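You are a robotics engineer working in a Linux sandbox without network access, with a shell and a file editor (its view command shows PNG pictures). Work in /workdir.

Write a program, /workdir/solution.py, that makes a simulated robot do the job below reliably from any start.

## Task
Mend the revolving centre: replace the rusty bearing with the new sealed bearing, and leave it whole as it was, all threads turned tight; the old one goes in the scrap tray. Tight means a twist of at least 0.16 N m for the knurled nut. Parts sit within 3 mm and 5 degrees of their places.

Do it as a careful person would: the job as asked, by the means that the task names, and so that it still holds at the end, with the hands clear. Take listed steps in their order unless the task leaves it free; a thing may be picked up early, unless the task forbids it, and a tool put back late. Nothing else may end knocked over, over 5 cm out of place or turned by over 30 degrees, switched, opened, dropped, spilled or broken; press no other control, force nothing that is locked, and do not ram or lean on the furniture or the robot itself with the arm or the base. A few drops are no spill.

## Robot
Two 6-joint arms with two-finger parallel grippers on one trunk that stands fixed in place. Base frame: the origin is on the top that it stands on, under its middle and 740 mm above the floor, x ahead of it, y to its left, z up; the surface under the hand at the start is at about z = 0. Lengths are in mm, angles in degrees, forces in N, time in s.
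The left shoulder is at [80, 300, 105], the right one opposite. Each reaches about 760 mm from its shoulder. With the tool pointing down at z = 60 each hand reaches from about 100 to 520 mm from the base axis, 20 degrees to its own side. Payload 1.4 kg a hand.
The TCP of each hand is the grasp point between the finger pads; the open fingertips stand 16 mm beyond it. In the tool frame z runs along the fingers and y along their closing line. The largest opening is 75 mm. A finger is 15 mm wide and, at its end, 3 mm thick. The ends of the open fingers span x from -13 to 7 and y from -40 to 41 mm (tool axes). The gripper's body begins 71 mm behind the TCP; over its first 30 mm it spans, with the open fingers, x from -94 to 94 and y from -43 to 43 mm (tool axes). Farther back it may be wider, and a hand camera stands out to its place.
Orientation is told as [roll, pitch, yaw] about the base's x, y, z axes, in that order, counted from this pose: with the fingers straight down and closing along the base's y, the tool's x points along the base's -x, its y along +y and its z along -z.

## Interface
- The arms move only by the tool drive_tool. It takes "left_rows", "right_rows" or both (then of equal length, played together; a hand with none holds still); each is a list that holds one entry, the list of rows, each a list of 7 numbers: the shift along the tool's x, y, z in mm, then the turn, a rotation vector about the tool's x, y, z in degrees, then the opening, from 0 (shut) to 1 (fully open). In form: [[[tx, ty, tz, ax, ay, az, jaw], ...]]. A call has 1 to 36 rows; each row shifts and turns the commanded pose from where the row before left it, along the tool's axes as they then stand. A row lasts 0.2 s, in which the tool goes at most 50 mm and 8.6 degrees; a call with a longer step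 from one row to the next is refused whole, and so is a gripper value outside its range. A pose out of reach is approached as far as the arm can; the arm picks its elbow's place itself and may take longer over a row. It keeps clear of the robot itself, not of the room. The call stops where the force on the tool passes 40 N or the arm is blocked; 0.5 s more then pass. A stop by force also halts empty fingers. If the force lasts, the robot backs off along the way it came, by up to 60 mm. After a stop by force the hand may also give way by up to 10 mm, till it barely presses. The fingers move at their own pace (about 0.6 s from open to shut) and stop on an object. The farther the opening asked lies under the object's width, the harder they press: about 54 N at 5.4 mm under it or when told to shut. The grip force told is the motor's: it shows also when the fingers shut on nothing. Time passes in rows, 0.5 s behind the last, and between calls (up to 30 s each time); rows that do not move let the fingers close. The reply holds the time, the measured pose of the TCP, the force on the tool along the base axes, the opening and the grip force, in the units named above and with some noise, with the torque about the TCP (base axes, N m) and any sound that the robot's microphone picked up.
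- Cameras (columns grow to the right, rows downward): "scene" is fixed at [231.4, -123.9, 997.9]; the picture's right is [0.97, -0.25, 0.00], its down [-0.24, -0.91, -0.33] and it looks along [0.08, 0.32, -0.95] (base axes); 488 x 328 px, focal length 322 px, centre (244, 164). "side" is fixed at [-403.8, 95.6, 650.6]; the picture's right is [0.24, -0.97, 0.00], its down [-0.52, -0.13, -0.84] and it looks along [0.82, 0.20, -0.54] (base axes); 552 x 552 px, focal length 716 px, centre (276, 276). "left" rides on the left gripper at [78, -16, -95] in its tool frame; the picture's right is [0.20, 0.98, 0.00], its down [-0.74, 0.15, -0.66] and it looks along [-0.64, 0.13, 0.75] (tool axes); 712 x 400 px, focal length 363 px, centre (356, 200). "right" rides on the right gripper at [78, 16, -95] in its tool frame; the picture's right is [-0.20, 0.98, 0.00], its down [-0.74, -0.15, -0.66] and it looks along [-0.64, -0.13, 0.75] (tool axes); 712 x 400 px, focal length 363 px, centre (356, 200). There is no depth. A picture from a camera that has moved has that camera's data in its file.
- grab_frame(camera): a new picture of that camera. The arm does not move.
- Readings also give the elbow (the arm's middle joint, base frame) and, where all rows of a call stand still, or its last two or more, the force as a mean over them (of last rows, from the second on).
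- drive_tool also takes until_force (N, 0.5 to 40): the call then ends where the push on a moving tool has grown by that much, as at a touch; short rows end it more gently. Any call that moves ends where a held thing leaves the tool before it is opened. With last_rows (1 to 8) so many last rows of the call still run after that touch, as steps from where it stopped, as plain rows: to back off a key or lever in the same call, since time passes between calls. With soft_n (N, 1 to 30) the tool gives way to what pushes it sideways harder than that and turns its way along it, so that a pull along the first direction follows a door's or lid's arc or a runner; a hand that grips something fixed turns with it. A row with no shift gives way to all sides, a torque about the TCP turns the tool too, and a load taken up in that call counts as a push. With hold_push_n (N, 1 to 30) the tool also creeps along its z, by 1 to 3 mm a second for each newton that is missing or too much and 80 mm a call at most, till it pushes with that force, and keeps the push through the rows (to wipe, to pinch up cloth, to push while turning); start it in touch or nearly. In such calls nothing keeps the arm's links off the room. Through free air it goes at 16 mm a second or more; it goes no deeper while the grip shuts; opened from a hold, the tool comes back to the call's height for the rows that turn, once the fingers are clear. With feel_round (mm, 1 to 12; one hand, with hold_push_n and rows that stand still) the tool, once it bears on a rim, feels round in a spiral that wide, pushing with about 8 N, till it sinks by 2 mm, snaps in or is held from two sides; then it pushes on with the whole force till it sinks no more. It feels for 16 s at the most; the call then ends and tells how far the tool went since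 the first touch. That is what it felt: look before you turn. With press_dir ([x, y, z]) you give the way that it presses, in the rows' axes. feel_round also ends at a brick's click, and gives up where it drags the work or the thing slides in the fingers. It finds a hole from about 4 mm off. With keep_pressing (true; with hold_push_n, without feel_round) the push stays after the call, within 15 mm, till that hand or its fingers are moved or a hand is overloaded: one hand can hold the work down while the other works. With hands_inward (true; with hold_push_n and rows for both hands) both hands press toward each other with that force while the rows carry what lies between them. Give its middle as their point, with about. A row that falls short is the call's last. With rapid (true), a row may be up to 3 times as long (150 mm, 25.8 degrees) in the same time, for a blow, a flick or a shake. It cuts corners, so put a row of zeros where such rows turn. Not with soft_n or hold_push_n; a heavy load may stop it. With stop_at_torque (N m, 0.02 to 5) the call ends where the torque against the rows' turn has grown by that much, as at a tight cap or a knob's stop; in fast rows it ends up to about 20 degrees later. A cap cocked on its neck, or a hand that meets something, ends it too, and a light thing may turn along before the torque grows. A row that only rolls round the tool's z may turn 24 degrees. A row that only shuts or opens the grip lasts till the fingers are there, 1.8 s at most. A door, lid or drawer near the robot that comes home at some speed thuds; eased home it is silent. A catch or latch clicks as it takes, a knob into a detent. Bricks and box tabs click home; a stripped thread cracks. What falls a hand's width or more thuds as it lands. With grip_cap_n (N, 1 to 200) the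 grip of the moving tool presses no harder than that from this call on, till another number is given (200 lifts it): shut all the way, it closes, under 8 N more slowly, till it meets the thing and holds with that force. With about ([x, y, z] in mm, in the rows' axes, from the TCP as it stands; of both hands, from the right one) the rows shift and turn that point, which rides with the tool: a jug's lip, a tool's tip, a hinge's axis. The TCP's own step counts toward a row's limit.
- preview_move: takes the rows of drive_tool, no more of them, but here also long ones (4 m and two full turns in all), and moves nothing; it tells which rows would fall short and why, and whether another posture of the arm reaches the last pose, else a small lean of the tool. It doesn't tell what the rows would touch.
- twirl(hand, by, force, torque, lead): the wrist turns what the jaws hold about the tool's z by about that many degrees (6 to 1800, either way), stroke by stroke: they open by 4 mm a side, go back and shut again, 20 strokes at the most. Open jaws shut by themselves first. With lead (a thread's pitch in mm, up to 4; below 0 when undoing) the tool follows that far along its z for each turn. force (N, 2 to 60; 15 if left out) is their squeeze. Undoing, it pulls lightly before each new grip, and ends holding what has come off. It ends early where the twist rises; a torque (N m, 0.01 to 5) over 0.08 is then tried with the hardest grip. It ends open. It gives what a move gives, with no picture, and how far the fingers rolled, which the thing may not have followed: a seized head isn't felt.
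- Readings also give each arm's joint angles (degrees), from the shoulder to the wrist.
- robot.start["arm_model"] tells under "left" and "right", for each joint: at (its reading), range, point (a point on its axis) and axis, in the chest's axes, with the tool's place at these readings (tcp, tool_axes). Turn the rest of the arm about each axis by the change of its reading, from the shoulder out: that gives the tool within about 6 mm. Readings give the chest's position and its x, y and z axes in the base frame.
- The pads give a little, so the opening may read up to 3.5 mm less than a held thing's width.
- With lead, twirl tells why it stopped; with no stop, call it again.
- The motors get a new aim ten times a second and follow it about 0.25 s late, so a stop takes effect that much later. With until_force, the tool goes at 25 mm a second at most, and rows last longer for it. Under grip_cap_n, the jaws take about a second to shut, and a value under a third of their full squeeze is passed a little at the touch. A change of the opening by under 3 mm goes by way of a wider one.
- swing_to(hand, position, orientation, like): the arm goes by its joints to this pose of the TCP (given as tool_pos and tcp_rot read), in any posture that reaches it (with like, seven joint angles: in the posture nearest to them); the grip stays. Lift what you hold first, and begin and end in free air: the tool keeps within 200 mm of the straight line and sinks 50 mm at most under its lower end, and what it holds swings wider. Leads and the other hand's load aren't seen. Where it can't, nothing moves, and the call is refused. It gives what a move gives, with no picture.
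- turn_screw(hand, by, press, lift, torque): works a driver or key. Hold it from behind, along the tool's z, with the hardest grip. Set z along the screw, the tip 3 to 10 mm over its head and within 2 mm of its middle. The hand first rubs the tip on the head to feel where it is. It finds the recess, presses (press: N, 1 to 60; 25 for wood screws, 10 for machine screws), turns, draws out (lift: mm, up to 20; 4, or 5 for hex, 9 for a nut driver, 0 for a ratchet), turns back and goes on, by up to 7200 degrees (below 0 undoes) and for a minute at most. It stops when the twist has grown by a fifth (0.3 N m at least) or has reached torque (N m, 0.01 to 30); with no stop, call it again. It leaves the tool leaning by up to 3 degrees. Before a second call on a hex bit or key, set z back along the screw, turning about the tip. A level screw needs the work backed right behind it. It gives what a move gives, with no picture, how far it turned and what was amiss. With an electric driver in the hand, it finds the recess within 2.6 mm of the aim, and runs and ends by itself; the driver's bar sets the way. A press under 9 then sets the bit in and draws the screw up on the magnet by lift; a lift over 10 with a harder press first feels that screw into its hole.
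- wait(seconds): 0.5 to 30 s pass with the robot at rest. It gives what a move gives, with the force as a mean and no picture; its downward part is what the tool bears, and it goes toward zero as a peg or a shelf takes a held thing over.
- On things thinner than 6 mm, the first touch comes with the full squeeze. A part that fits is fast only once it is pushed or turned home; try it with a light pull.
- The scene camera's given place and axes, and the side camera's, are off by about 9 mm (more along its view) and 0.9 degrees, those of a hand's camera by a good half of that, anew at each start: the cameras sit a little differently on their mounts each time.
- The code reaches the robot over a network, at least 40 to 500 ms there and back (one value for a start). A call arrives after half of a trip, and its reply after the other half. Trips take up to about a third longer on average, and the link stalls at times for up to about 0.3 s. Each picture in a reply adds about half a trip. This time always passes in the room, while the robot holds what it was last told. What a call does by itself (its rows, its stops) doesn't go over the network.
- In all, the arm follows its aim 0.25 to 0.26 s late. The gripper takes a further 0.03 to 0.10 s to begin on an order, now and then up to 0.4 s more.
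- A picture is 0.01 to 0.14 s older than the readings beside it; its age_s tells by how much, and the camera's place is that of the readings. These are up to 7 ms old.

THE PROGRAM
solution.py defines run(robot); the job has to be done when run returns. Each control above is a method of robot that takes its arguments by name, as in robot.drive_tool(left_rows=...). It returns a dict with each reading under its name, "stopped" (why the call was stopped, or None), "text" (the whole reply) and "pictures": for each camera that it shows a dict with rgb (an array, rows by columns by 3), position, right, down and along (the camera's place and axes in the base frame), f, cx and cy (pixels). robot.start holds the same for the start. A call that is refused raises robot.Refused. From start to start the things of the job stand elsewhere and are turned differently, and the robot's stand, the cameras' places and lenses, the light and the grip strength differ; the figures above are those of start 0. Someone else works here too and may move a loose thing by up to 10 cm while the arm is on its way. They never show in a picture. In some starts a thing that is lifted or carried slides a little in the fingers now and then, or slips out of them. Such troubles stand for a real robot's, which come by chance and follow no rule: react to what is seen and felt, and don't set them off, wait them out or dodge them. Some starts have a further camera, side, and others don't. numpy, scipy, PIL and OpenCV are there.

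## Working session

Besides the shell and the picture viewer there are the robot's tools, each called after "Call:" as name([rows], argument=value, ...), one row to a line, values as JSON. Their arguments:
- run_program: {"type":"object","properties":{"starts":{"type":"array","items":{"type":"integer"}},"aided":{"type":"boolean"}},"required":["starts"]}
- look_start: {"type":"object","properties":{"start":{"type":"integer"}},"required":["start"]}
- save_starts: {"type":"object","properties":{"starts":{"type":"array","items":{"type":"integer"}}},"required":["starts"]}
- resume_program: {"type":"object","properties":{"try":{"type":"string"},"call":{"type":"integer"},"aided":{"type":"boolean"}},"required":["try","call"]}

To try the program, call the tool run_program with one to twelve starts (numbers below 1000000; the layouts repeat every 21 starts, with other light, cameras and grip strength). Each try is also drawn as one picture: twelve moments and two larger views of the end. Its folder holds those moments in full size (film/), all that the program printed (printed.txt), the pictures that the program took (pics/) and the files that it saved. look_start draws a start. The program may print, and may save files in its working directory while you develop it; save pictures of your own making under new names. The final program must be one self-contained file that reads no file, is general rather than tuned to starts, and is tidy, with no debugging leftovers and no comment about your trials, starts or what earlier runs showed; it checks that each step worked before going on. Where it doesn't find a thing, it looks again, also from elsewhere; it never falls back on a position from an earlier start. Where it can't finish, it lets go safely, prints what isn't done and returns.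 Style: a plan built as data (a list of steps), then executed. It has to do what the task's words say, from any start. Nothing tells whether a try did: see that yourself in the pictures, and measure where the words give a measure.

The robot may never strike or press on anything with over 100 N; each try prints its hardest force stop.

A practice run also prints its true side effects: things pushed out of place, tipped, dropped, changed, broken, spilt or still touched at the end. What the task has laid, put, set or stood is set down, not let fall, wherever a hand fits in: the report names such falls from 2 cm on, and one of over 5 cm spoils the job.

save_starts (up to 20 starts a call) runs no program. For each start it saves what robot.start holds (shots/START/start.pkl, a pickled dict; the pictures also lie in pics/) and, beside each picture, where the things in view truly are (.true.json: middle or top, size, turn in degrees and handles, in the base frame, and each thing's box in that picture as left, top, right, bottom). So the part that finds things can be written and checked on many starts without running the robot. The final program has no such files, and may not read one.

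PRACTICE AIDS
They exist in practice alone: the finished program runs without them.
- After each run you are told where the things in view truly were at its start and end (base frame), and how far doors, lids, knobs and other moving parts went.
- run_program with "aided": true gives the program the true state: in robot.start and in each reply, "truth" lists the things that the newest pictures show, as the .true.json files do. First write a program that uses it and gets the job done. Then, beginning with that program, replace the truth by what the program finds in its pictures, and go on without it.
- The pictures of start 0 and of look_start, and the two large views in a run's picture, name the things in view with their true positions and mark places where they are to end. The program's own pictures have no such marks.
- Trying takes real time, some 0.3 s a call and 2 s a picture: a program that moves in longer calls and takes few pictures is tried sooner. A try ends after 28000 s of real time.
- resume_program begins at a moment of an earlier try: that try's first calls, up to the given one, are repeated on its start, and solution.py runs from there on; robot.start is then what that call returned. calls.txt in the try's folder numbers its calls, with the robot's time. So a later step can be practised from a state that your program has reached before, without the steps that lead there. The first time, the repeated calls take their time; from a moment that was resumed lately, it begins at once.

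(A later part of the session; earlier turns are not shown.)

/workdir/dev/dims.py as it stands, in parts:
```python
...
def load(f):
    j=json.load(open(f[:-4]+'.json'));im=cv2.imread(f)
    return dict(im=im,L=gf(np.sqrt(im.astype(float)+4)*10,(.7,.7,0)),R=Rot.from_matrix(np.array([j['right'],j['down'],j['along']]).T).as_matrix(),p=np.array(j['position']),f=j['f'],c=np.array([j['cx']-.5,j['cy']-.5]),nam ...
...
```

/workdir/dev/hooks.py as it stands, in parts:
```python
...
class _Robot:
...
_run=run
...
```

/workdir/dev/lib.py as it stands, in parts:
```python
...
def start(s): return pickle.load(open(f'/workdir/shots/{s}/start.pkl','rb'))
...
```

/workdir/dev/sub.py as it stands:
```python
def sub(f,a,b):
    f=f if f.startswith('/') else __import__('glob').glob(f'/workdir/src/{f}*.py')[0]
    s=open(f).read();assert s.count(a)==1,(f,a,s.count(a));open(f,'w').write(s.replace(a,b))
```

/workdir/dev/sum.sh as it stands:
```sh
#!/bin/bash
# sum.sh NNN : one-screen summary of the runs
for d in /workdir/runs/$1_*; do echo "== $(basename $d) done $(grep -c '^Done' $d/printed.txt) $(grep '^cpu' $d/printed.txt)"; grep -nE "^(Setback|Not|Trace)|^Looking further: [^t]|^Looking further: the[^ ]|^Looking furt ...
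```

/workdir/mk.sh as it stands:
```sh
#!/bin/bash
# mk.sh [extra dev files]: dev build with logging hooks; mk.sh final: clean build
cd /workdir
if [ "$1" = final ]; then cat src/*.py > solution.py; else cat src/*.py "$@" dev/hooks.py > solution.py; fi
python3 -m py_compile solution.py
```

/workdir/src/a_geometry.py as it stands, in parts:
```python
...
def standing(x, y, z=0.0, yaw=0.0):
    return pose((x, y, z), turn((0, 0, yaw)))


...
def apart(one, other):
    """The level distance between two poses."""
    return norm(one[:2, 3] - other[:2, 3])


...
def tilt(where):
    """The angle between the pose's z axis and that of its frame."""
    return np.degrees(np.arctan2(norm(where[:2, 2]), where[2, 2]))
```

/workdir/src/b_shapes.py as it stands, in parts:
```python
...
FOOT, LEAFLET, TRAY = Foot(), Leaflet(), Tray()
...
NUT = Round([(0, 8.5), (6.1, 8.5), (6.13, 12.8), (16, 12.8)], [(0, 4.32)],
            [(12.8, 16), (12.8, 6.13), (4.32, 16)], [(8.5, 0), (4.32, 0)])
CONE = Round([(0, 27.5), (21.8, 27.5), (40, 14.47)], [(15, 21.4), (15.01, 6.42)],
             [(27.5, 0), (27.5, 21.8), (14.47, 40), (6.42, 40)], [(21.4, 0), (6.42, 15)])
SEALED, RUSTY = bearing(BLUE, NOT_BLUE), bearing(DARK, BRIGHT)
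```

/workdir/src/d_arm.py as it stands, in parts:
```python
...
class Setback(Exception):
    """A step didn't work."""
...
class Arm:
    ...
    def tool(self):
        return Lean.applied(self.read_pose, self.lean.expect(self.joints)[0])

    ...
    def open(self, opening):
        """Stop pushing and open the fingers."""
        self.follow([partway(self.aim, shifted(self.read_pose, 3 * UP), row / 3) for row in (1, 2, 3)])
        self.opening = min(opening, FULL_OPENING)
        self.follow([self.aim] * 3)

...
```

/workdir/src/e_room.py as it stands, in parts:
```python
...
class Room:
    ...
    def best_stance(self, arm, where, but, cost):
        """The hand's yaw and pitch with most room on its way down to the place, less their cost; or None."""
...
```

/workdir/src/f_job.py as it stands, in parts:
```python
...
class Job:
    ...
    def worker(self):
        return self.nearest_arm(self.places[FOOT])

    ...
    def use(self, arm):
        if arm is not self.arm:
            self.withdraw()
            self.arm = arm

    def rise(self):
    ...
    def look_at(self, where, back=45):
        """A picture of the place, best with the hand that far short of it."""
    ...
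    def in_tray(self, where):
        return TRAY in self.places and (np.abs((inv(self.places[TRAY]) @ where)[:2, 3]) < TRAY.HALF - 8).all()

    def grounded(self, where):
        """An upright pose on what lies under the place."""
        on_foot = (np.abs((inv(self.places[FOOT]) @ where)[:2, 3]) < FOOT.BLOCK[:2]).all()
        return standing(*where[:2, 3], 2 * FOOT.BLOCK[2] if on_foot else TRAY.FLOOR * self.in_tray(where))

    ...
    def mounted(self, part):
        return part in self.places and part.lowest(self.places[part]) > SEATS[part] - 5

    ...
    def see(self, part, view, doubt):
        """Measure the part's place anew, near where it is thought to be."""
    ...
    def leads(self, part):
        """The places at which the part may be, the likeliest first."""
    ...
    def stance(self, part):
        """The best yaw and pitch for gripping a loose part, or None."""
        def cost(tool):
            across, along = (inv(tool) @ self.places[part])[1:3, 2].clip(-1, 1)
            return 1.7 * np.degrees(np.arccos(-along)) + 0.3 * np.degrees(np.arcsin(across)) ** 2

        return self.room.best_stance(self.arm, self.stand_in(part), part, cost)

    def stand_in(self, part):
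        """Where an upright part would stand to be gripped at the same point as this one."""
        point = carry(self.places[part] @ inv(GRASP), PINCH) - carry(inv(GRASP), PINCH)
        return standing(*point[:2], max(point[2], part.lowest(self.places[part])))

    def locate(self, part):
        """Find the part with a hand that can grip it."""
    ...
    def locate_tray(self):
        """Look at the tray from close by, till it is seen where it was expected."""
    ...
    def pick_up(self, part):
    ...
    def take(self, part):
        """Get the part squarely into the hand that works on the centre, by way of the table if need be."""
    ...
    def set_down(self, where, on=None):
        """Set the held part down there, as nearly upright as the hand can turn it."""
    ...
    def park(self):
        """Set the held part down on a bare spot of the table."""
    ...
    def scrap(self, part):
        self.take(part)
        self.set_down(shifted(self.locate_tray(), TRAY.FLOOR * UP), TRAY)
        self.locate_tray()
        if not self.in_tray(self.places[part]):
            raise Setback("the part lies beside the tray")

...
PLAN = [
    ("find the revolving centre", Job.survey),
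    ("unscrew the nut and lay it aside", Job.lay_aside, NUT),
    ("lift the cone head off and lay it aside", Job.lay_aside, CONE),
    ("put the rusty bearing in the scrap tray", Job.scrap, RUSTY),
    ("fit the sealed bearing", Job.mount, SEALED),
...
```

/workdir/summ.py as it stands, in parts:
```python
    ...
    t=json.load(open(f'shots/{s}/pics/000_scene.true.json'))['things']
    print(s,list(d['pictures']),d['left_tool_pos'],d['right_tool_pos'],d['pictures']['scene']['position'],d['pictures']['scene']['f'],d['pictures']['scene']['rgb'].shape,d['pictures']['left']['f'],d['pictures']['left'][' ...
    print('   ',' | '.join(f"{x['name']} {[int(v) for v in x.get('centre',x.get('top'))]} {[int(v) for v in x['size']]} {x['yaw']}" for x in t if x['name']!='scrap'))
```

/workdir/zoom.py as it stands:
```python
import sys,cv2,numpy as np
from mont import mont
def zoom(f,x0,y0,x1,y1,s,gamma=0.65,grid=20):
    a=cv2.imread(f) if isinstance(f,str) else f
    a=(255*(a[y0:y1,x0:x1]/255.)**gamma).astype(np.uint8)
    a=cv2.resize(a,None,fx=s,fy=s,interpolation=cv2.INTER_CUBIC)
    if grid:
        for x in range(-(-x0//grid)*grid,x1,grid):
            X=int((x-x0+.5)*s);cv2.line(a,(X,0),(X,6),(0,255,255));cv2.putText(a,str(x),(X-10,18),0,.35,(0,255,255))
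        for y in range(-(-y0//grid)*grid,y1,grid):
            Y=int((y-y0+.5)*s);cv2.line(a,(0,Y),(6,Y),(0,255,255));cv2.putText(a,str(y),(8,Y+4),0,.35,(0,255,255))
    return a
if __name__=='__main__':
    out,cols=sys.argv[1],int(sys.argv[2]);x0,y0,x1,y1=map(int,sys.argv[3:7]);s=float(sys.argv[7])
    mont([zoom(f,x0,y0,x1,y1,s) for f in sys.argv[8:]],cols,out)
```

```bash
cd /workdir/dev && python3 - <<'E'
from sub import sub
sub('a_','from functools import cache','from contextlib import suppress\nfrom functools import cache')
sub('f_','''        for arm in [self.arm] if self.held else self.arms:
            for azimuth in range(-70, 71, 35):
                self.use(arm)
                yield''','''        for arm, azimuth in product([self.arm] if self.held else self.arms, range(-70, 71, 35)):
            with suppress(Setback):
                self.use(arm)
                yield''')
sub('f_','''        for x, y in product((-1, 1), repeat=2):
            for nook in (self.places[FOOT] @ standing(30 * x, 25 * y), self.places[FOOT] @ standing(55 * x, 45 * y)):
                yield self.grounded(nook)
''','''        for (thing, *nook), signs in product(NOOKS, product((-1, 1), repeat=2)):
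            if thing in self.places:
                yield self.grounded(self.places[thing] @ standing(*np.multiply(nook, signs)))
''')
sub('f_','TRIES = 6\n','NOOKS = [(FOOT, 30, 25), (FOOT, 55, 45), (TRAY, 35, 20)]  # where a part doesn\'t stand out from afar\nTRIES = 6\n')
sub('f_','''        """Find the part with a hand that can grip it."""
        for lead in self.leads(part):
            self.places[part] = lead
            try:
                for arm in sorted(self.arms, key=lambda arm: apart(arm.root, lead) - 120 * (arm is self.worker)):
                    self.use(arm)
                    if self.mounted(part) or self.stance(part):
                        return self.see(part, self.look_at(lead, 20 if self.mounted(part) else 45), 15)
            except Setback as setback:
                print(f"Looking further: {setback}.")
            self.places.pop(part, None)
        self.fallen.add(part)
        raise Setback("the part isn't found within reach")
''','''        """Find the part, if possible with a hand that can grip it."""
        for lead in self.leads(part):
            self.places[part] = lead
            arms = sorted(self.arms, key=lambda arm: apart(arm.root, lead) - 120 * (arm is self.worker))
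            try:
                for arm in arms + arms[:1]:
                    self.use(arm)
                    if self.mounted(part) or self.stance(part):
                        break
                return self.see(part, self.look_at(lead, 20 if self.mounted(part) else 45), 15)
            except Setback as setback:
                print(f"Looking further: {setback}.")
                self.places.pop(part, None)
        self.fallen.add(part)
        raise Setback("the part isn't found")
''')
sub('f_','''    def scrap(self, part):
        self.take(part)
''','''    def scrap(self, part):
        if part in self.fallen:
            self.locate(part)
            if self.in_tray(self.places[part]) and not self.stance(part):
                return
        self.take(part)
''')
E
cat > odd.py <<'E'

# ---- dev: lay parts down oddly with the gripper, forget them, and go on with the job
def _tip(job,part,want):
    def cost(tool):
        across,along=(inv(tool)@job.places[part])[1:3,2].clip(-1,1)
        return 1.7*abs(np.degrees(np.arccos(-along))-(want-39))+0.3*np.degrees(np.arcsin(across))**2
    if job.held is not part:
        job.stance=lambda p: job.room.best_stance(job.arm,job.stand_in(p),p,cost)
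        try: job.pick_up(part)
        finally: del job.stance
    orig=job.room.best_stance
    job.room.best_stance=lambda arm,where,but,c: orig(arm,where,but,lambda tool:1.7*abs(tilt(tool@job.grasp)-want))
    try: job.park()
    finally: del job.room.best_stance
def _put(job,part,thing,x,y,z=0):
    job.take(part)
    if thing is TRAY: job.locate_tray()
    base=job.worker.root if thing is None else job.places[thing]
    spots=[base@standing(x,y*s,z) for s in(1,-1)]+[base@standing(-x,y*s,z) for s in(1,-1)]
    spot=min(spots,key=lambda w:apart(w,job.places[FOOT] if thing is None else job.worker.root))
    job.set_down(spot)
def _forget(job,*parts):
    job.rise()
    for p in parts: job.places.pop(p,None);job.fallen.add(p)
ODD={
 0:[(_tip,NUT,60),(_forget,NUT)],
 1:[(_tip,NUT,90),(_tip,NUT,180),(_forget,NUT)],
 2:[(_tip,CONE,90),(_forget,CONE)],
 3:[(_tip,SEALED,90),(_forget,SEALED)],
 4:[(_tip,CONE,90),(_tip,CONE,180),(_forget,CONE)],
 5:[(_put,SEALED,FOOT,0,60),(_forget,SEALED)],
 6:[(_put,SEALED,TRAY,25,0,4),(_forget,SEALED)],
 7:[(_put,NUT,FOOT,20,55),(_forget,NUT)],
}
_run0=run
def run(robot):
    k=LAYOUT[min(LAYOUT,key=lambda p:norm(np.subtract(p,robot.start['left_tool_pos'])))]
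    print('scenario',k)
    PLAN[4:4]=[(f'dev {s[0].__name__}',*s) for s in ODD[k]]
    del PLAN[-3:-1]
    _run0(robot)
E
cd ..; python3 - <<'E'
import pickle
for s in (0,1,2,21,22,23): print(s,pickle.load(open(f'shots/{s}/start.pkl','rb'))['left_tool_pos'])
E
```

```text
0 [397.3, 293.5, 114.6]
1 [397.4, 294.6, 115.1]
2 [397.7, 295.1, 120.3]
21 [397.6, 293.4, 114.1]
22 [397.5, 294.2, 115.0]
23 [397.8, 295.0, 120.0]
```

```bash
cd /workdir && python3 - <<'E'
import pickle
d={}
for s in range(21):
    r=pickle.load(open(f'shots/{s}/start.pkl','rb'));d[tuple(r['left_tool_pos'])+tuple(r['right_tool_pos'])]=s
open('dev/layout.py','w').write('\nLAYOUT='+repr(d)+'\ndef _layout(robot): return LAYOUT[min(LAYOUT,key=lambda p:norm(np.subtract(p,[*robot.start["left_tool_pos"],*robot.start["right_tool_pos"]])))]\n')
E
cd dev; python3 - <<'E'
from sub import sub
sub('/workdir/dev/odd.py',"k=LAYOUT[min(LAYOUT,key=lambda p:norm(np.subtract(p,robot.start['left_tool_pos'])))]","k=_layout(robot)%len(ODD)")
E
cd ..; ./mk.sh dev/layout.py dev/odd.py
```

```text
(no output)
```

Call:
run_program(starts=[0,1,2,3,4,5,6,7], aided=true)

```text
start 0: the program crashed; ended at 542 s after 211 calls; force stops 0; side effects: none; picture: runs/024_start0/film.png
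truly, at the start (base frame, mm): sealed bearing middle [240.0, 224.0, 8.0], turned 142.0 degrees; cone head middle [293.0, 131.0, 79.0], turned -135.0 degrees; knurled nut middle [293.0, 131.0, 108.0], turned -135.0 degrees; scrap top [401.0, 318.0, 4.0], turned -132.0 degrees; scrap tray middle [401.0, 318.0, 15.0], turned -132.0 degrees; leaflet middle [518.0, 10.0, 133.0], turned -147.0 degrees
truly, at the end (base frame, mm): sealed bearing middle [240.0, 224.0, 8.0], turned 142.0 degrees; cone head middle [239.0, 361.0, 20.0], turned -80.0 degrees; knurled nut middle [208.0, 12.0, 12.0], turned -165.0 degrees; rusty bearing middle [410.0, 316.0, 12.0], turned -95.0 degrees; scrap top [401.0, 317.0, 4.0], turned -133.0 degrees; leaflet middle [518.0, 10.0, 133.0], turned -147.0 degrees; scrap tray middle [401.0, 317.0, 15.0], turned -133.0 degrees





































































































































































































































































































































































































































































































































































































































































































































































































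Traceback (most recent call last):
  File "solution.py", line 1547, in run
    try: _run(_Robot(robot))
         ~~~~^^^^^^^^^^^^^^^
  File "solution.py", line 1479, in run
    _run0(robot)
    ~~~~~^^^^^^^
  File "solution.py", line 1432, in run
    if not attempt(job, *step):
           ~~~~~~~^^^^^^^^^^^^
  File "solution.py", line 1421, in attempt
    action(job, *arguments)
    ~~~~~~^^^^^^^^^^^^^^^^^
  File "solution.py", line 1451, in _tip
    try: job.park()
         ~~~~~~~~^^
  File "solution.py", line 1252, in park
    return self.set_down(spot)
           ~~~~~~~~~~~~~^^^^^^
  File "solution.py", line 1245, in set_down
    self.let_go(standing(*carry(resting, self.held.height / 2 * UP)[:2], where[2, 3]))
    ~~~~~~~~~~~^^^^^^^^^^^^^^^^^^^^^^^^^^^^^^^^^^^^^^^^^^^^^^^^^^^^^^^^^^^^^^^^^^^^^^^
  File "solution.py", line 1224, in let_go
    self.see(part, self.view(), 8 if part in self.fallen else 4)
    ~~~~~~~~^^^^^^^^^^^^^^^^^^^^^^^^^^^^^^^^^^^^^^^^^^^^^^^^^^^^
  File "solution.py", line 1090, in see
    found = self.arm.sight(view, part, self.places[part], doubt, fallen=part in self.fallen)
  File "solution.py", line 1517, in _sight
    T=_as(s,*a,**k);print('    sight',_show(T),'grasp at',(s.tool@GRASP)[:3,3],'lean',s.lean.expect(s.joints)[0]);return T
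  File "solution.py", line 819, in sight
    after = inv(inv(fit.information + np.eye(6))[:3, :3])
                    ~~~~~~~~~~~~~~~~^~~~~~~~~~~
ValueError: operands could not be broadcast together with shapes (8,8) (6,6)

start 1: the program crashed; ended at 657 s after 225 calls; force stops 0; side effects: none; picture: runs/024_start1/film.png
truly, at the start (base frame, mm): sealed bearing middle [229.0, 244.0, 8.0], turned 72.0 degrees; cone head middle [364.0, 202.0, 79.0], turned -135.0 degrees; knurled nut middle [364.0, 202.0, 108.0], turned -135.0 degrees; scrap top [460.0, 441.0, 4.0], turned -143.0 degrees; scrap tray middle [460.0, 441.0, 15.0], turned -143.0 degrees; leaflet middle [609.0, 56.0, 133.0], turned -148.0 degrees
truly, at the end (base frame, mm): sealed bearing middle [229.0, 244.0, 8.0], turned 72.0 degrees; cone head middle [232.0, 133.0, 20.0], turned -162.0 degrees; knurled nut middle [296.0, 323.0, 13.0], turned 13.0 degrees; rusty bearing middle [461.0, 446.0, 12.0], turned -97.0 degrees; scrap top [460.0, 441.0, 4.0], turned -143.0 degrees; scrap tray middle [460.0, 441.0, 15.0], turned -143.0 degrees; leaflet middle [609.0, 56.0, 133.0], turned -148.0 degrees



























































































































































































































































































































































































































































































































































































































































































































































































































































































































































































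Traceback (most recent call last):
  File "solution.py", line 1547, in run
    try: _run(_Robot(robot))
         ~~~~^^^^^^^^^^^^^^^
  File "solution.py", line 1479, in run
    _run0(robot)
    ~~~~~^^^^^^^
  File "solution.py", line 1432, in run
    if not attempt(job, *step):
           ~~~~~~~^^^^^^^^^^^^
  File "solution.py", line 1421, in attempt
    action(job, *arguments)
    ~~~~~~^^^^^^^^^^^^^^^^^
  File "solution.py", line 1447, in _tip
    try: job.pick_up(part)
         ~~~~~~~~~~~^^^^^^
  File "solution.py", line 1185, in pick_up
    self.locate(part)
    ~~~~~~~~~~~^^^^^^
  File "solution.py", line 1140, in locate
    return self.see(part, self.look_at(lead, 20 if self.mounted(part) else 45), 15)
           ~~~~~~~~^^^^^^^^^^^^^^^^^^^^^^^^^^^^^^^^^^^^^^^^^^^^^^^^^^^^^^^^^^^^^^^^
  File "solution.py", line 1090, in see
    found = self.arm.sight(view, part, self.places[part], doubt, fallen=part in self.fallen)
  File "solution.py", line 1517, in _sight
    T=_as(s,*a,**k);print('    sight',_show(T),'grasp at',(s.tool@GRASP)[:3,3],'lean',s.lean.expect(s.joints)[0]);return T
  File "solution.py", line 819, in sight
    after = inv(inv(fit.information + np.eye(6))[:3, :3])
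                    ~~~~~~~~~~~~~~~~^~~~~~~~~~~
ValueError: operands could not be broadcast together with shapes (8,8) (6,6)

start 2: the program crashed; ended at 762 s after 326 calls; force stops 0; side effects: none; picture: runs/024_start2/film.png
truly, at the start (base frame, mm): sealed bearing middle [345.0, 157.0, 8.0], turned 10.0 degrees; cone head middle [265.0, 250.0, 79.0], turned -90.0 degrees; knurled nut middle [265.0, 250.0, 108.0], turned -90.0 degrees; scrap top [332.0, 455.0, 4.0], turned -96.0 degrees; leaflet middle [566.0, 237.0, 133.0], turned -98.0 degrees; scrap tray middle [332.0, 455.0, 15.0], turned -96.0 degrees
truly, at the end (base frame, mm): sealed bearing middle [345.0, 157.0, 8.0], turned 10.0 degrees; cone head middle [244.0, 0.0, 20.0], turned -171.0 degrees; knurled nut middle [177.0, 132.0, 8.0], turned -65.0 degrees; rusty bearing middle [337.0, 460.0, 12.0], turned -47.0 degrees; scrap top [332.0, 455.0, 4.0], turned -96.0 degrees; scrap tray middle [332.0, 455.0, 15.0], turned -96.0 degrees; leaflet middle [566.0, 237.0, 133.0], turned -98.0 degrees



























































































































































































































































































































































































































































































































































































































































































































































































































































































































































































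Traceback (most recent call last):
  File "solution.py", line 1547, in run
    try: _run(_Robot(robot))
         ~~~~^^^^^^^^^^^^^^^
  File "solution.py", line 1479, in run
    _run0(robot)
    ~~~~~^^^^^^^
  File "solution.py", line 1432, in run
    if not attempt(job, *step):
           ~~~~~~~^^^^^^^^^^^^
  File "solution.py", line 1421, in attempt
    action(job, *arguments)
    ~~~~~~^^^^^^^^^^^^^^^^^
  File "solution.py", line 1447, in _tip
    try: job.pick_up(part)
         ~~~~~~~~~~~^^^^^^
  File "solution.py", line 1185, in pick_up
    self.locate(part)
    ~~~~~~~~~~~^^^^^^
  File "solution.py", line 1140, in locate
    return self.see(part, self.look_at(lead, 20 if self.mounted(part) else 45), 15)
           ~~~~~~~~^^^^^^^^^^^^^^^^^^^^^^^^^^^^^^^^^^^^^^^^^^^^^^^^^^^^^^^^^^^^^^^^
  File "solution.py", line 1090, in see
    found = self.arm.sight(view, part, self.places[part], doubt, fallen=part in self.fallen)
  File "solution.py", line 1517, in _sight
    T=_as(s,*a,**k);print('    sight',_show(T),'grasp at',(s.tool@GRASP)[:3,3],'lean',s.lean.expect(s.joints)[0]);return T
  File "solution.py", line 819, in sight
    after = inv(inv(fit.information + np.eye(6))[:3, :3])
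                    ~~~~~~~~~~~~~~~~^~~~~~~~~~~
ValueError: operands could not be broadcast together with shapes (8,8) (6,6)

start 3: the program ran to its end; ended at 541 s after 210 calls; force stops 0; side effects: none; picture: runs/024_start3/film.png
truly, at the start (base frame, mm): sealed bearing middle [123.0, -179.0, 8.0], turned 45.0 degrees; cone head middle [265.0, 50.0, 79.0], turned -90.0 degrees; knurled nut middle [265.0, 50.0, 108.0], turned -90.0 degrees; scrap top [261.0, 283.0, 4.0], turned -59.0 degrees; scrap tray middle [261.0, 283.0, 15.0], turned -59.0 degrees; leaflet middle [515.0, -34.0, 133.0], turned -100.0 degrees
truly, at the end (base frame, mm): sealed bearing middle [123.0, -179.0, 8.0], turned 45.0 degrees; cone head middle [363.0, 149.0, 20.0], turned -56.0 degrees; knurled nut middle [167.0, -50.0, 8.0], turned -49.0 degrees; rusty bearing middle [265.0, 288.0, 12.0], turned -45.0 degrees; scrap top [261.0, 283.0, 4.0], turned -59.0 degrees; scrap tray middle [261.0, 283.0, 15.0], turned -59.0 degrees; leaflet middle [515.0, -34.0, 133.0], turned -100.0 degrees

start 4: the program crashed; ended at 585 s after 239 calls; force stops 0; side effects: none; picture: runs/024_start4/film.png
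truly, at the start (base frame, mm): sealed bearing middle [215.0, 98.0, 8.0], turned 103.0 degrees; cone head middle [265.0, 250.0, 79.0], turned -90.0 degrees; knurled nut middle [265.0, 250.0, 108.0], turned -90.0 degrees; scrap top [188.0, 511.0, 4.0], turned -115.0 degrees; leaflet middle [521.0, 117.0, 133.0], turned -84.0 degrees; scrap tray middle [188.0, 511.0, 15.0], turned -115.0 degrees
truly, at the end (base frame, mm): sealed bearing middle [215.0, 98.0, 8.0], turned 103.0 degrees; cone head middle [342.0, 182.0, 20.0], turned 58.0 degrees; knurled nut middle [345.0, 379.0, 8.0], turned 48.0 degrees; rusty bearing middle [192.0, 512.0, 12.0], turned -22.0 degrees; scrap top [188.0, 511.0, 4.0], turned -115.0 degrees; leaflet middle [521.0, 117.0, 133.0], turned -84.0 degrees; scrap tray middle [188.0, 511.0, 15.0], turned -115.0 degrees



























































































































































































































































































































































































































































































































































































































































































































































































































































































































































































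Traceback (most recent call last):
  File "solution.py", line 1547, in run
    try: _run(_Robot(robot))
         ~~~~^^^^^^^^^^^^^^^
  File "solution.py", line 1479, in run
    _run0(robot)
    ~~~~~^^^^^^^
  File "solution.py", line 1432, in run
    if not attempt(job, *step):
           ~~~~~~~^^^^^^^^^^^^
  File "solution.py", line 1421, in attempt
    action(job, *arguments)
    ~~~~~~^^^^^^^^^^^^^^^^^
  File "solution.py", line 1447, in _tip
    try: job.pick_up(part)
         ~~~~~~~~~~~^^^^^^
  File "solution.py", line 1185, in pick_up
    self.locate(part)
    ~~~~~~~~~~~^^^^^^
  File "solution.py", line 1140, in locate
    return self.see(part, self.look_at(lead, 20 if self.mounted(part) else 45), 15)
           ~~~~~~~~^^^^^^^^^^^^^^^^^^^^^^^^^^^^^^^^^^^^^^^^^^^^^^^^^^^^^^^^^^^^^^^^
  File "solution.py", line 1090, in see
    found = self.arm.sight(view, part, self.places[part], doubt, fallen=part in self.fallen)
  File "solution.py", line 1517, in _sight
    T=_as(s,*a,**k);print('    sight',_show(T),'grasp at',(s.tool@GRASP)[:3,3],'lean',s.lean.expect(s.joints)[0]);return T
  File "solution.py", line 819, in sight
    after = inv(inv(fit.information + np.eye(6))[:3, :3])
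                    ~~~~~~~~~~~~~~~~^~~~~~~~~~~
ValueError: operands could not be broadcast together with shapes (8,8) (6,6)

start 5: the program ran to its end; ended at 682 s after 275 calls; force stops 0; side effects: none; picture: runs/024_start5/film.png
truly, at the start (base frame, mm): sealed bearing middle [256.0, 93.0, 8.0], turned 35.0 degrees; cone head middle [265.0, 200.0, 79.0], turned -90.0 degrees; knurled nut middle [265.0, 200.0, 108.0], turned -90.0 degrees; scrap top [292.0, 488.0, 4.0], turned -102.0 degrees; scrap tray middle [292.0, 488.0, 15.0], turned -102.0 degrees; leaflet middle [528.0, 126.0, 133.0], turned -72.0 degrees
truly, at the end (base frame, mm): sealed bearing middle [349.0, 81.0, 8.0], turned 104.0 degrees; cone head middle [260.0, -10.0, 20.0], turned -122.0 degrees; knurled nut middle [167.0, 37.0, 8.0], turned -76.0 degrees; rusty bearing middle [292.0, 489.0, 12.0], turned -24.0 degrees; scrap top [292.0, 488.0, 4.0], turned -102.0 degrees; scrap tray middle [292.0, 488.0, 15.0], turned -102.0 degrees

start 6: the program crashed; ended at 464 s after 173 calls; force stops 0; side effects: none; picture: runs/024_start6/film.png
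truly, at the start (base frame, mm): sealed bearing middle [286.0, 70.0, 8.0], turned -163.0 degrees; cone head middle [265.0, 300.0, 79.0], turned -90.0 degrees; knurled nut middle [265.0, 300.0, 108.0], turned -90.0 degrees; scrap top [276.0, 518.0, 4.0], turned -91.0 degrees; leaflet middle [560.0, 281.0, 133.0], turned -76.0 degrees; scrap tray middle [276.0, 518.0, 15.0], turned -91.0 degrees
truly, at the end (base frame, mm): sealed bearing middle [286.0, 70.0, 8.0], turned -163.0 degrees; cone head middle [197.0, 166.0, 20.0], turned -135.0 degrees; knurled nut middle [361.0, 194.0, 8.0], turned -48.0 degrees; rusty bearing middle [267.0, 300.0, 76.0], turned -84.0 degrees; scrap top [276.0, 518.0, 4.0], turned -91.0 degrees; scrap tray middle [276.0, 518.0, 15.0], turned -91.0 degrees; leaflet middle [560.0, 281.0, 133.0], turned -76.0 degrees; red tape gun middle [239.0, -906.0, 29.0], turned 10.0 degrees




























































































































































































































































































































































































































































































































































































































































































































































































































































































































































































































































































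Traceback (most recent call last):
  File "solution.py", line 1547, in run
    try: _run(_Robot(robot))
         ~~~~^^^^^^^^^^^^^^^
  File "solution.py", line 1479, in run
    _run0(robot)
    ~~~~~^^^^^^^
  File "solution.py", line 1432, in run
    if not attempt(job, *step):
           ~~~~~~~^^^^^^^^^^^^
  File "solution.py", line 1421, in attempt
    action(job, *arguments)
    ~~~~~~^^^^^^^^^^^^^^^^^
  File "solution.py", line 1354, in scrap
    self.locate(part)
    ~~~~~~~~~~~^^^^^^
  File "solution.py", line 1140, in locate
    return self.see(part, self.look_at(lead, 20 if self.mounted(part) else 45), 15)
           ~~~~~~~~^^^^^^^^^^^^^^^^^^^^^^^^^^^^^^^^^^^^^^^^^^^^^^^^^^^^^^^^^^^^^^^^
  File "solution.py", line 1090, in see
    found = self.arm.sight(view, part, self.places[part], doubt, fallen=part in self.fallen)
  File "solution.py", line 1517, in _sight
    T=_as(s,*a,**k);print('    sight',_show(T),'grasp at',(s.tool@GRASP)[:3,3],'lean',s.lean.expect(s.joints)[0]);return T
  File "solution.py", line 819, in sight
    after = inv(inv(fit.information + np.eye(6))[:3, :3])
                    ~~~~~~~~~~~~~~~~^~~~~~~~~~~
ValueError: operands could not be broadcast together with shapes (8,8) (6,6)

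start 7: the program crashed; ended at 779 s after 342 calls; force stops 0; side effects: none; picture: runs/024_start7/film.png
truly, at the start (base frame, mm): sealed bearing middle [244.0, 167.0, 8.0], turned 41.0 degrees; cone head middle [364.0, 202.0, 79.0], turned -135.0 degrees; knurled nut middle [364.0, 202.0, 108.0], turned -135.0 degrees; scrap top [506.0, 325.0, 4.0], turned -122.0 degrees; scrap tray middle [506.0, 325.0, 15.0], turned -122.0 degrees; leaflet middle [622.0, 69.0, 133.0], turned -145.0 degrees
truly, at the end (base frame, mm): sealed bearing middle [364.0, 201.0, 66.0], turned 110.0 degrees; cone head middle [364.0, 201.0, 79.0], turned 145.0 degrees; knurled nut middle [313.0, 234.0, 8.0], turned -93.0 degrees; rusty bearing middle [517.0, 321.0, 12.0], turned -104.0 degrees; scrap top [507.0, 323.0, 4.0], turned -122.0 degrees; scrap tray middle [507.0, 323.0, 15.0], turned -122.0 degrees; leaflet middle [622.0, 69.0, 133.0], turned -145.0 degrees

















































































































































































































































































































































































































































































































































































































































































































































































































































































































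Traceback (most recent call last):
  File "solution.py", line 1547, in run
    try: _run(_Robot(robot))
         ~~~~^^^^^^^^^^^^^^^
  File "solution.py", line 1479, in run
    _run0(robot)
    ~~~~~^^^^^^^
  File "solution.py", line 1432, in run
    if not attempt(job, *step):
           ~~~~~~~^^^^^^^^^^^^
  File "solution.py", line 1421, in attempt
    action(job, *arguments)
    ~~~~~~^^^^^^^^^^^^^^^^^
  File "solution.py", line 1370, in mount
    self.take(part)
    ~~~~~~~~~^^^^^^
  File "solution.py", line 1207, in take
    self.pick_up(part)
    ~~~~~~~~~~~~^^^^^^
  File "solution.py", line 1185, in pick_up
    self.locate(part)
    ~~~~~~~~~~~^^^^^^
  File "solution.py", line 1140, in locate
    return self.see(part, self.look_at(lead, 20 if self.mounted(part) else 45), 15)
           ~~~~~~~~^^^^^^^^^^^^^^^^^^^^^^^^^^^^^^^^^^^^^^^^^^^^^^^^^^^^^^^^^^^^^^^^
  File "solution.py", line 1090, in see
    found = self.arm.sight(view, part, self.places[part], doubt, fallen=part in self.fallen)
  File "solution.py", line 1517, in _sight
    T=_as(s,*a,**k);print('    sight',_show(T),'grasp at',(s.tool@GRASP)[:3,3],'lean',s.lean.expect(s.joints)[0]);return T
  File "solution.py", line 819, in sight
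    after = inv(inv(fit.information + np.eye(6))[:3, :3])
                    ~~~~~~~~~~~~~~~~^~~~~~~~~~~
ValueError: operands could not be broadcast together with shapes (8,8) (6,6)
```

```bash
cd /workdir/dev && python3 - <<'E'
from sub import sub
sub('d_','fit.information + np.eye(6)','fit.information + np.eye(size)')
sub('/workdir/dev/hooks.py',"    try: _run(_Robot(robot))\n","    try: _run(_Robot(robot))\n    except Exception: print(__import__('traceback').format_exc())\n")
E
cd ..; dev/sum.sh 024 150 5; tail -n +1 runs/024_start6/printed.txt | grep -v '^$' | tail -75 | head -42 | cut -c1-190
```

```text
== 024_start0 done 4 cpu 60 views 44
2819:Traceback (most recent call last):
== 024_start1 done 4 cpu 74 views 47
324:Setback in 'dev _tip': the part isn't where it was.
2838:Traceback (most recent call last):
== 024_start2 done 4 cpu 234 views 48
322:Setback in 'dev _tip': the part isn't where it was.
2845:Traceback (most recent call last):
== 024_start3 done 4 cpu 90 views 39
290:Setback in 'dev _tip': the arm falls short.
299:Setback in 'dev _tip': the arm falls short.
303:Setback in 'dev _tip': the place is out of reach.
305:Setback in 'dev _tip': the place is out of reach.
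307:Setback in 'dev _tip': the place is out of reach.
== 024_start4 done 4 cpu 78 views 48
329:Setback in 'dev _tip': the part isn't where it was.
2843:Traceback (most recent call last):
== 024_start5 done 5 cpu 80 views 50
305:Setback in 'dev _put': something lies under the part.
317:Setback in 'dev _put': something lies under the part.
329:Setback in 'dev _put': something lies under the part.
341:Setback in 'dev _put': something lies under the part.
353:Setback in 'dev _put': something lies under the part.
== 024_start6 done 3 cpu 57 views 37
253:Setback in 'put the rusty bearing in the scrap tray': stopped in row 33 (left hand): the held thing left the tool; the commanded pose is now the m
2774:Traceback (most recent call last):
== 024_start7 done 8 cpu 104 views 65
309:Setback in 'dev _put': something lies under the part.
2971:Traceback (most recent call last):
  c146 t406 l ease<lower 5 [195.4 162.5  19.3] [  1.   -1.6 -44.8] F [ 0.6 -0.6  3.3] Tz 0.01 w 54.9 18.2 
  c147 t408 l ease<lower 5 [195.2 162.2  18.9] [  1.   -1.6 -44.9] F [1.2 2.  7.5] Tz 0.02 w 54.9 17.9 
  c148 t409 l open<let_go 3 [195.3 162.9  19.6] [  0.9  -1.5 -44.8] F [-1.   0.1 -3.9] Tz 0.01 w 54.9 17.9 
  c149 t410 l open<let_go 3 [195.  162.4  19.7] [  1.   -1.5 -44.9] F [-0.7  0.4 -2.2] Tz -0.01 w 75.0 0.1 
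      TRUE cone head [197.0, 166.0, 20.0] 0 -135.0
    fit#48 v30 sight CONE 0.84 g [ 1.  -0.  -1.1 -0.1  0.  -0. ] 
    sight [195.4 161.7   0. ]@-0 grasp at [195.  162.4   0.5] lean [ 0.5  1.7 -0.2]
Done: lift the cone head off and lay it aside.
  c151 t414 l rise<look_at 12 [196.8 161.8 149.2] [  0.9  -1.2 -45.3] F [ 0.5  1.3 -2.5] Tz -0.04 w 75.0 0.0 
  c152 t417 l travel<look_at 9 [243.7 300.3 150.5] [ 1.7 -0.8 -0.5] F [-2.9  0.7 -2.1] Tz -0.04 w 75.0 0.1 
    fit#49 v31 sight FOOT+SPINDLE 0.79 g [ 0.4 -0.2  0.1 -0.   0.7  0. ] 
    sight [265.4 301.8   0. ]@-88 grasp at [243.7 300.4 133.7] lean [-1.2  0.8  2.2]
    fit#50 v31 see RUSTY 0.81 g [-0.1 -0.   0. ] z 58.1
  c154 t420 l travel<pick_up 5 [260.2 300.4 151.2] [ 1.7 -0.5 -0.3] F [-2.6 -1.2 -2. ] Tz 0.01 w 75.0 0.0 
  c155 t424 l settle<close_on 18 [264.9 301.8 110.6] [ 1.2 -0.8  0.4] F [-0.4 -0.4  0.1] Tz 0.01 w 75.0 0.1 
    fit#51 v32 sight FOOT+SPINDLE 0.80 g [ 0.2 -0.  -0.3 -0.1 -0.4 -0. ] 
    sight [265.2 301.    0. ]@-88 grasp at [264.9 301.8  93.7] lean [-1.2  0.8  2.1]
    fit#52 v32 see RUSTY 0.78 g [-0.2  0.1 -0. ] z 57.9
  c157 t430 l settle<close_on 18 [265.5 300.3  74.2] [ 1.1 -0.9  0.3] F [-2.1  0.3 -1.2] Tz -0.03 w 75.0 0.0 
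    fit#53 v33 sight FOOT+SPINDLE 0.80 g [-0.3 -0.1  0.4 -0.1 -0.2 -0. ] 
    sight [265.  300.7   0. ]@-88 grasp at [265.5 300.3  57.2] lean [-1.2  0.8  2. ]
    fit#54 v33 see RUSTY 0.70 g [-0.1  0.2  0. ] z 57.9
  c159 t436 l shut<close_on 4 [265.9 300.   74.3] [ 1.1 -0.9  0.1] F [-1.7  0.7 -0.5] Tz -0.02 w 41.8 16.3 
  c160 t443 l ease<pick_up 33 [266.2 301.4 149.5] [ 1.2 -0.6  0.4] F [ 0.7 -0.4  0.6] Tz -0.01 w 23.8 0.0 {'stopped': 'stopped in row 33 (left hand): the held thing left the tool; the comman
Setback in 'put the rusty bearing in the scrap tray': stopped in row 33 (left hand): the held thing left the tool; the commanded pose is now the measured one.
  c161 t444 l open<recover 3 [265.4 301.6 149.6] [ 1.2 -0.4  0.5] F [-1.2  0.2 -3.3] Tz -0.03 w 0.0 0.1 
  c162 t446 l open<recover 3 [264.4 301.6 149.9] [ 1.2 -0.2  0.5] F [-1.7  0.2 -1.8] Tz 0.03 w 43.7 0.1 
  c163 t448 l travel<look_at 5 [249.3 301.2 152.2] [ 1.2 -1.1  0.4] F [2.2 0.8 1.6] Tz 0.0 w 74.7 0.0 
      TRUE rusty bearing [267.0, 300.0, 76.0] 15 -84.0
    fit#55 v34 sight FOOT+SPINDLE 0.78 g [ 0.   0.1  0.   0.   0.2 -0. ] 
    sight [265.1 301.1   0. ]@-89 grasp at [249.4 301.2 135.4] lean [-1.2  0.8  2.2]
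    fit#56 v34 see RUSTY 0.35 g [0.1 1.4 0.6] z 69.9
Looking further: the part isn't where it was.
  c165 t451 l travel<look_at 5 [248.4 301.3 152.2] [ 1.2 -0.9  0.4] F [ 2.  -0.7 -0.1] Tz -0.03 w 74.7 0.0 
    fit#57 v35 sight FOOT+SPINDLE 0.76 g [-0.1 -0.1 -0.  -0.1  0.   0. ] 
    sight [264.8 301.1   0. ]@-89 grasp at [248.4 301.3 135.4] lean [-1.3  0.8  2.2]
    fit#58 v35 see RUSTY 0.33 g [0.1 1.3 0.6] z 69.7
Looking further: the part isn't where it was.
  c167 t457 l travel<withdraw 20 [ 91.5 491.3 151.6] [ 2.2 -0.2 79.7] F [-0.5 -3.2 -2.5] Tz -0.01 w 74.7 0.1 
    candidates v36 RUSTY ((0.31 [262.8 322.9   0. ]@-65) (0.22 [320.3 461.2   0. ]@6) (0.21 [242.8 580.8   0. ]@-11))
    best_stance   (51.73 0)
  c172 t464 l travel<look_at 16 [275.4 435.8 150.1] [ 1.6 -0.6 32.2] F [-2.9 -2.1 -2.7] Tz -0.02 w 74.7 0.0 
```

```bash
cd /workdir; cat dev/lib.py; cat dev/ov.py; for s in 0 1 2 4 7; do echo == $s; grep -v '^$' runs/024_start$s/printed.txt | grep -B9 -m1 -E "^cpu|isn't where" | cut -c1-170; done
```

```text
import os;os.environ['OMP_NUM_THREADS']='1'
import sys,json,glob,pickle,time
sys.path[:0]=['/workdir']
for _f in sorted(glob.glob('/workdir/src/*.py')): exec(compile(open(_f).read(),_f,'exec'))
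from zoom import zoom,mont
np.set_printoptions(precision=2,suppress=True,linewidth=200)
def pic(f):
    j=json.load(open(f[:-4]+'.json'));j['rgb']=cv2.imread(f)[...,::-1].copy();return j
def start(s): return pickle.load(open(f'/workdir/shots/{s}/start.pkl','rb'))
def truth(s): return {t['name']:t for t in json.load(open(f'/workdir/shots/{s}/pics/000_scene.true.json'))['things']}
def overlay(v,items,w=260,h=230,s=2.,label=None):
    pts=[]
    for shape,T in items:
        e=v.visible(shape,T,[b for b in v.blockers if b[0] is not shape]);uv,n=v.drawn(e,T);k=v.within(uv)
        if k.sum()==0: continue
        d,g=v.nearest_edges(uv[k],n[k],e[k,6],1.5);pts+=list(zip(uv[k],(abs(d)<.8)&(g>1.2)))
    uv=np.array([p[0] for p in pts]) if pts else v.centre[None];c=(uv.min(0)+uv.max(0))/2;W,H=v.size;w=min(w,W);h=min(h,H)
    x0,y0=int(np.clip(c[0]-w/2,0,W-w)),int(np.clip(c[1]-h/2,0,H-h));a=zoom(v.rgb[...,::-1],x0,y0,x0+w,y0+h,s,grid=0)
    for q,ok in pts: cv2.circle(a,tuple(int(z*8) for z in (q-[x0,y0]+.5)*s-.5),6,(0,255,0) if ok else (0,0,255),-1,cv2.LINE_AA,3)
    if label: cv2.putText(a,str(label),(3,14),0,.45,(0,255,255),1,cv2.LINE_AA)
    return a
def bundle(obs,D,build,fixed=(),reaches=(3,3,2,2,1.5,1.5,1.5),sig=3):
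    """obs: dicts with view, place, guess, key; build(D,key)->shape. Refines the sizes D with all poses."""
    names=[k for k in D if k not in fixed];D0=dict(D)
    for reach in reaches:
        H=np.eye(len(names))/sig**2;b=-np.array([D[k]-D0[k] for k in names])/sig**2;sc=[]
        for o in obs:
            v,place=o['view'],o['place'];shape=build(D,o.get('key'))
            f=v.refine(shape,place,o['guess'],(reach,reach));g=o['guess']=f.guess;T=f.pose;o['fit']=f;sc.append(f.score)
            eye=inv(T)[:3,3];all_=shape.edges(eye);e=v.visible(shape,T,v.blockers);e=e[v.within(v.drawn(e,T)[0])]
            uv,n=v.drawn(e,T);d,s=v.nearest_edges(uv,n,e[:,6],reach)
            w=2*s**2/(s**2+9)/(1+(d/reach*3)**2)
            A=np.einsum('ni,nik->nk',n,v.motion(e[:,:3],place,g));B=[]
            from scipy.spatial import cKDTree
            for k in names:
                e2=build({**D,k:D[k]+1e-3},o.get('key')).edges(eye);dist,i=cKDTree(e2).query(e)
                B.append(((v.pixels(carry(T,e2[i,:3]))-uv)*n).sum(1)/1e-3*(dist<.1))
            B=np.array(B).T;K=inv(A.T@(w[:,None]*A)+np.eye(len(g)));C=B.T@(w[:,None]*A)
            H+=B.T@(w[:,None]*B)-C@K@C.T;b+=B.T@(w*d)-C@K@(A.T@(w*d)-g)
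        for k,x in zip(names,np.linalg.solve(H,b)): D[k]+=x
    print('score',np.mean(sc).round(3),np.min(sc).round(3),' '.join(f'{k}={D[k]:.2f}({s:.2f})' for k,s in zip(names,np.sqrt(np.diag(inv(H))))))
# ov.py run fit# ... : overlays of logged fits;  vN = whole picture
from lib import *
def unpack(p): return Fingers(p[1]) if p[0]=='F' else Stack(*[(unpack(a),z) for a,z in p[1]]) if p[0]=='S' else globals()[p[1]]
def fits(run): return pickle.load(open(f'/workdir/runs/{run}/fits.pkl','rb'))
def image(run,n):
    f=f'/workdir/runs/{run}/v/{n}.png'
    return cv2.imread(f)
def view(run,f):
    v=View({**f['pic'],'rgb':image(run,f['n'])[...,::-1]});v.pose=f['cam'];v.blockers=[(unpack(a),T) for a,T in f['blockers']];return v
if __name__=='__main__':
    ims=[]
    for a in sys.argv[1:]:
        if 'start' in a: run=a;L=fits(run)
        elif a[0]=='v': im=image(run,a[1:]);ims.append(zoom(im,0,0,*im.shape[1::-1],min(520/im.shape[1],460/im.shape[0]),.8,0))
        else: f=L[int(a)];ims.append(overlay(view(run,f),[(unpack(f['shape']),f['pose'])],label=f"{run} #{a} {f['name']} {f['score']:.2f}"))
    mont(ims,min(3,len(ims)),'/workdir/v/m.png')
== 0
  c204 t532 l set_down<park 5 [193.9   6.   33.4] [  -0.9   21.8 -115. ] F [-0.4 -0.3  0.9] Tz 0.0 w 25.2 15.5 
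  c205 t534 l ease<lower 5 [193.7   8.6  24.7] [  -1.6   22.2 -115. ] F [-0.3  1.4  0.1] Tz 0.01 w 25.2 15.1 
  c206 t536 l ease<lower 5 [194.    9.8  17.6] [  -1.7   22.3 -114.9] F [-1.   1.2 -0.6] Tz 0.02 w 25.2 15.0 
  c207 t537 l ease<lower 5 [194.2   9.6  16.3] [  -1.7   22.3 -114.9] F [-0.5  0.4  2.6] Tz 0.02 w 25.2 14.6 
  c208 t539 l ease<lower 5 [194.2   9.7  16.1] [  -1.6   22.3 -115. ] F [-0.3 -0.7  4.2] Tz 0.05 w 25.2 14.8 
  c209 t540 l open<let_go 3 [194.4   8.4  17.4] [  -1.4   22.2 -114.9] F [-0.5  3.  -0.6] Tz 0.01 w 25.2 15.0 
  c210 t542 l open<let_go 3 [194.7   8.3  17.7] [  -1.4   22.2 -114.9] F [-0.9  1.6 -1.2] Tz 0.02 w 45.2 0.1 
      TRUE knurled nut [208.0, 12.0, 12.0] 51 -165.0
    fit#64 v44 sight NUT 0.67 g [-0.1  0.1 -1.2  0.1 -0.2  0.5 -0.2 -0. ] 
cpu 60 views 44
== 1
  c211 t620 l ease<lower 5 [300.8 336.7  31.7] [  1.5  40.4 108. ] F [-0.7  0.5 -0.1] Tz 0.0 w 25.6 15.0 
  c212 t622 l ease<lower 5 [300.4 336.5  26.3] [  1.7  40.4 108.2] F [ 0.5 -0.1  0.3] Tz -0.01 w 25.6 14.9 
  c213 t624 l ease<lower 5 [300.4 335.8  25.1] [  1.8  40.9 108.4] F [-0.1  0.4  1.9] Tz -0.05 w 25.6 15.0 
  c214 t626 l ease<lower 5 [301.1 335.2  24.6] [  1.9  41.3 108.6] F [-0.5  1.3  6.9] Tz -0.13 w 25.6 14.9 
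  c215 t628 l open<let_go 3 [301.1 334.7  25.3] [  2.1  41.4 108.7] F [-0.7  0.6 -1.3] Tz -0.01 w 25.6 15.0 
  c216 t630 l open<let_go 3 [301.5 334.9  25.8] [  1.8  41.4 108.5] F [ 0.5  0.9 -1.5] Tz 0.0 w 45.3 0.0 
      TRUE knurled nut [296.0, 323.0, 13.0] 90 13.0
    fit#64 v44 sight NUT 0.48 g [ 0.2  0.3 -1.7 -0.1  0.1 -0.9 -0.5 -0.2] 
    sight None grasp at [305.4 323.3  10.7] lean [ 1.9 -1.9 -0.6]
Setback in 'dev _tip': the part isn't where it was.
== 2
  c217 t557 l set_down<park 5 [265.2  67.6  44.3] [   4.1   35.9 -104.3] F [-2.   4.5 -4.3] Tz 0.02 w 54.8 14.7 
  c218 t559 l ease<lower 5 [267.   64.9  41. ] [   3.5   36.1 -104.4] F [-1.9  2.6 -1.8] Tz 0.02 w 54.8 14.2 
  c219 t561 l ease<lower 5 [267.2  64.6  40.8] [   3.    36.5 -104.8] F [-0.7  1.4 -0.4] Tz 0.01 w 54.8 14.2 
  c220 t562 l ease<lower 5 [267.5  63.8  40.6] [   1.6   37.6 -105.9] F [-0.5 -0.8  2.2] Tz 0.04 w 54.8 14.5 
  c221 t564 l open<let_go 3 [267.2  63.4  40.9] [   1.7   37.5 -105.9] F [-0.6 -0.8 -0.8] Tz 0.0 w 54.8 14.0 
  c222 t565 l open<let_go 3 [267.2  63.4  40.9] [   1.7   37.5 -105.9] F [-0.2 -0.6 -0.3] Tz 0.05 w 74.8 0.0 
      TRUE cone head [244.0, 0.0, 20.0] 180 -171.0
    fit#64 v44 sight CONE 0.33 g [ 0.1 -0.  -0.3 -1.3 -1.1  0.2  1.  -0. ] 
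    sight None grasp at [271.   74.2  24.3] lean [-0.7 -0.3 -1.4]
Setback in 'dev _tip': the part isn't where it was.
== 4
  c220 t550 l set_down<park 5 [329.6 133.1  40.9] [ -6.1 -36.1 -99.9] F [-1.  -0.5 -1.8] Tz 0.05 w 54.8 16.5 
  c221 t552 l ease<lower 5 [328.7 132.6  34.8] [ -6.2 -36.4 -99.7] F [ 0.4  0.2 -1.1] Tz 0.01 w 54.8 16.6 
  c222 t553 l ease<lower 5 [328.6 132.2  34.6] [ -6.3 -36.8 -99.6] F [1.3 1.  2.2] Tz 0.02 w 54.8 16.7 
  c223 t555 l ease<lower 5 [328.4 132.   34.5] [ -6.3 -37.  -99.5] F [0.  1.9 4.1] Tz -0.04 w 54.8 16.8 
  c224 t556 l open<let_go 3 [328.4 132.5  34.6] [ -6.4 -36.9 -99.4] F [-0.9  0.3 -1. ] Tz 0.01 w 54.8 16.4 
  c225 t558 l open<let_go 3 [325.9 133.9  34.8] [ -7.4 -36.7 -98.7] F [-3.2  0.8 -0.6] Tz 0.01 w 75.0 0.1 
      TRUE cone head [342.0, 182.0, 20.0] 180 58.0
    fit#65 v45 sight CONE 0.28 g [-0.1  0.   1.4 -0.5 -1.1 -1.5 -0.8  0.1] 
    sight None grasp at [322.6 122.9  22.8] lean [-0.8 -3.1  3.2]
Setback in 'dev _tip': the part isn't where it was.
== 7
    fit#91 v62 sight FOOT+SPINDLE+SEALED 0.63 g [-0.5 -0.2 -0.5 -0.1  0.1  0. ] 
    sight [364.2 202.    0. ]@44 grasp at [361.8 202.5  61.8] lean [ 0.  -1.1  1.3]
    fit#92 v62 see CONE 0.75 g [-0.2  0.1  0. ] z 59.6
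Done: put the cone head back.
  c334 t761 l rise<look_at 7 [360.8 202.7 158.7] [ -0.4  -1.2 -18.3] F [-1.6  0.4 -2. ] Tz -0.03 w 74.7 0.0 
  c335 t763 l travel<look_at 5 [347.7 206.6 158.5] [ -0.5   0.4 -18.3] F [ 4.  -1.   1.7] Tz -0.03 w 74.7 0.1 
    fit#93 v63 sight FOOT+SPINDLE+SEALED+CONE 0.78 g [ 0.2  0.4 -0.3 -0.5 -0.2 -0.1] 
    sight [363.2 201.4   0. ]@44 grasp at [348.  206.4 140.9] lean [-0.2 -1.4  1.4]
    fit#94 v63 see NUT 0.11 g [-0.2  0.1 -0.1] z 97.4
Looking further: the part isn't where it was.
```

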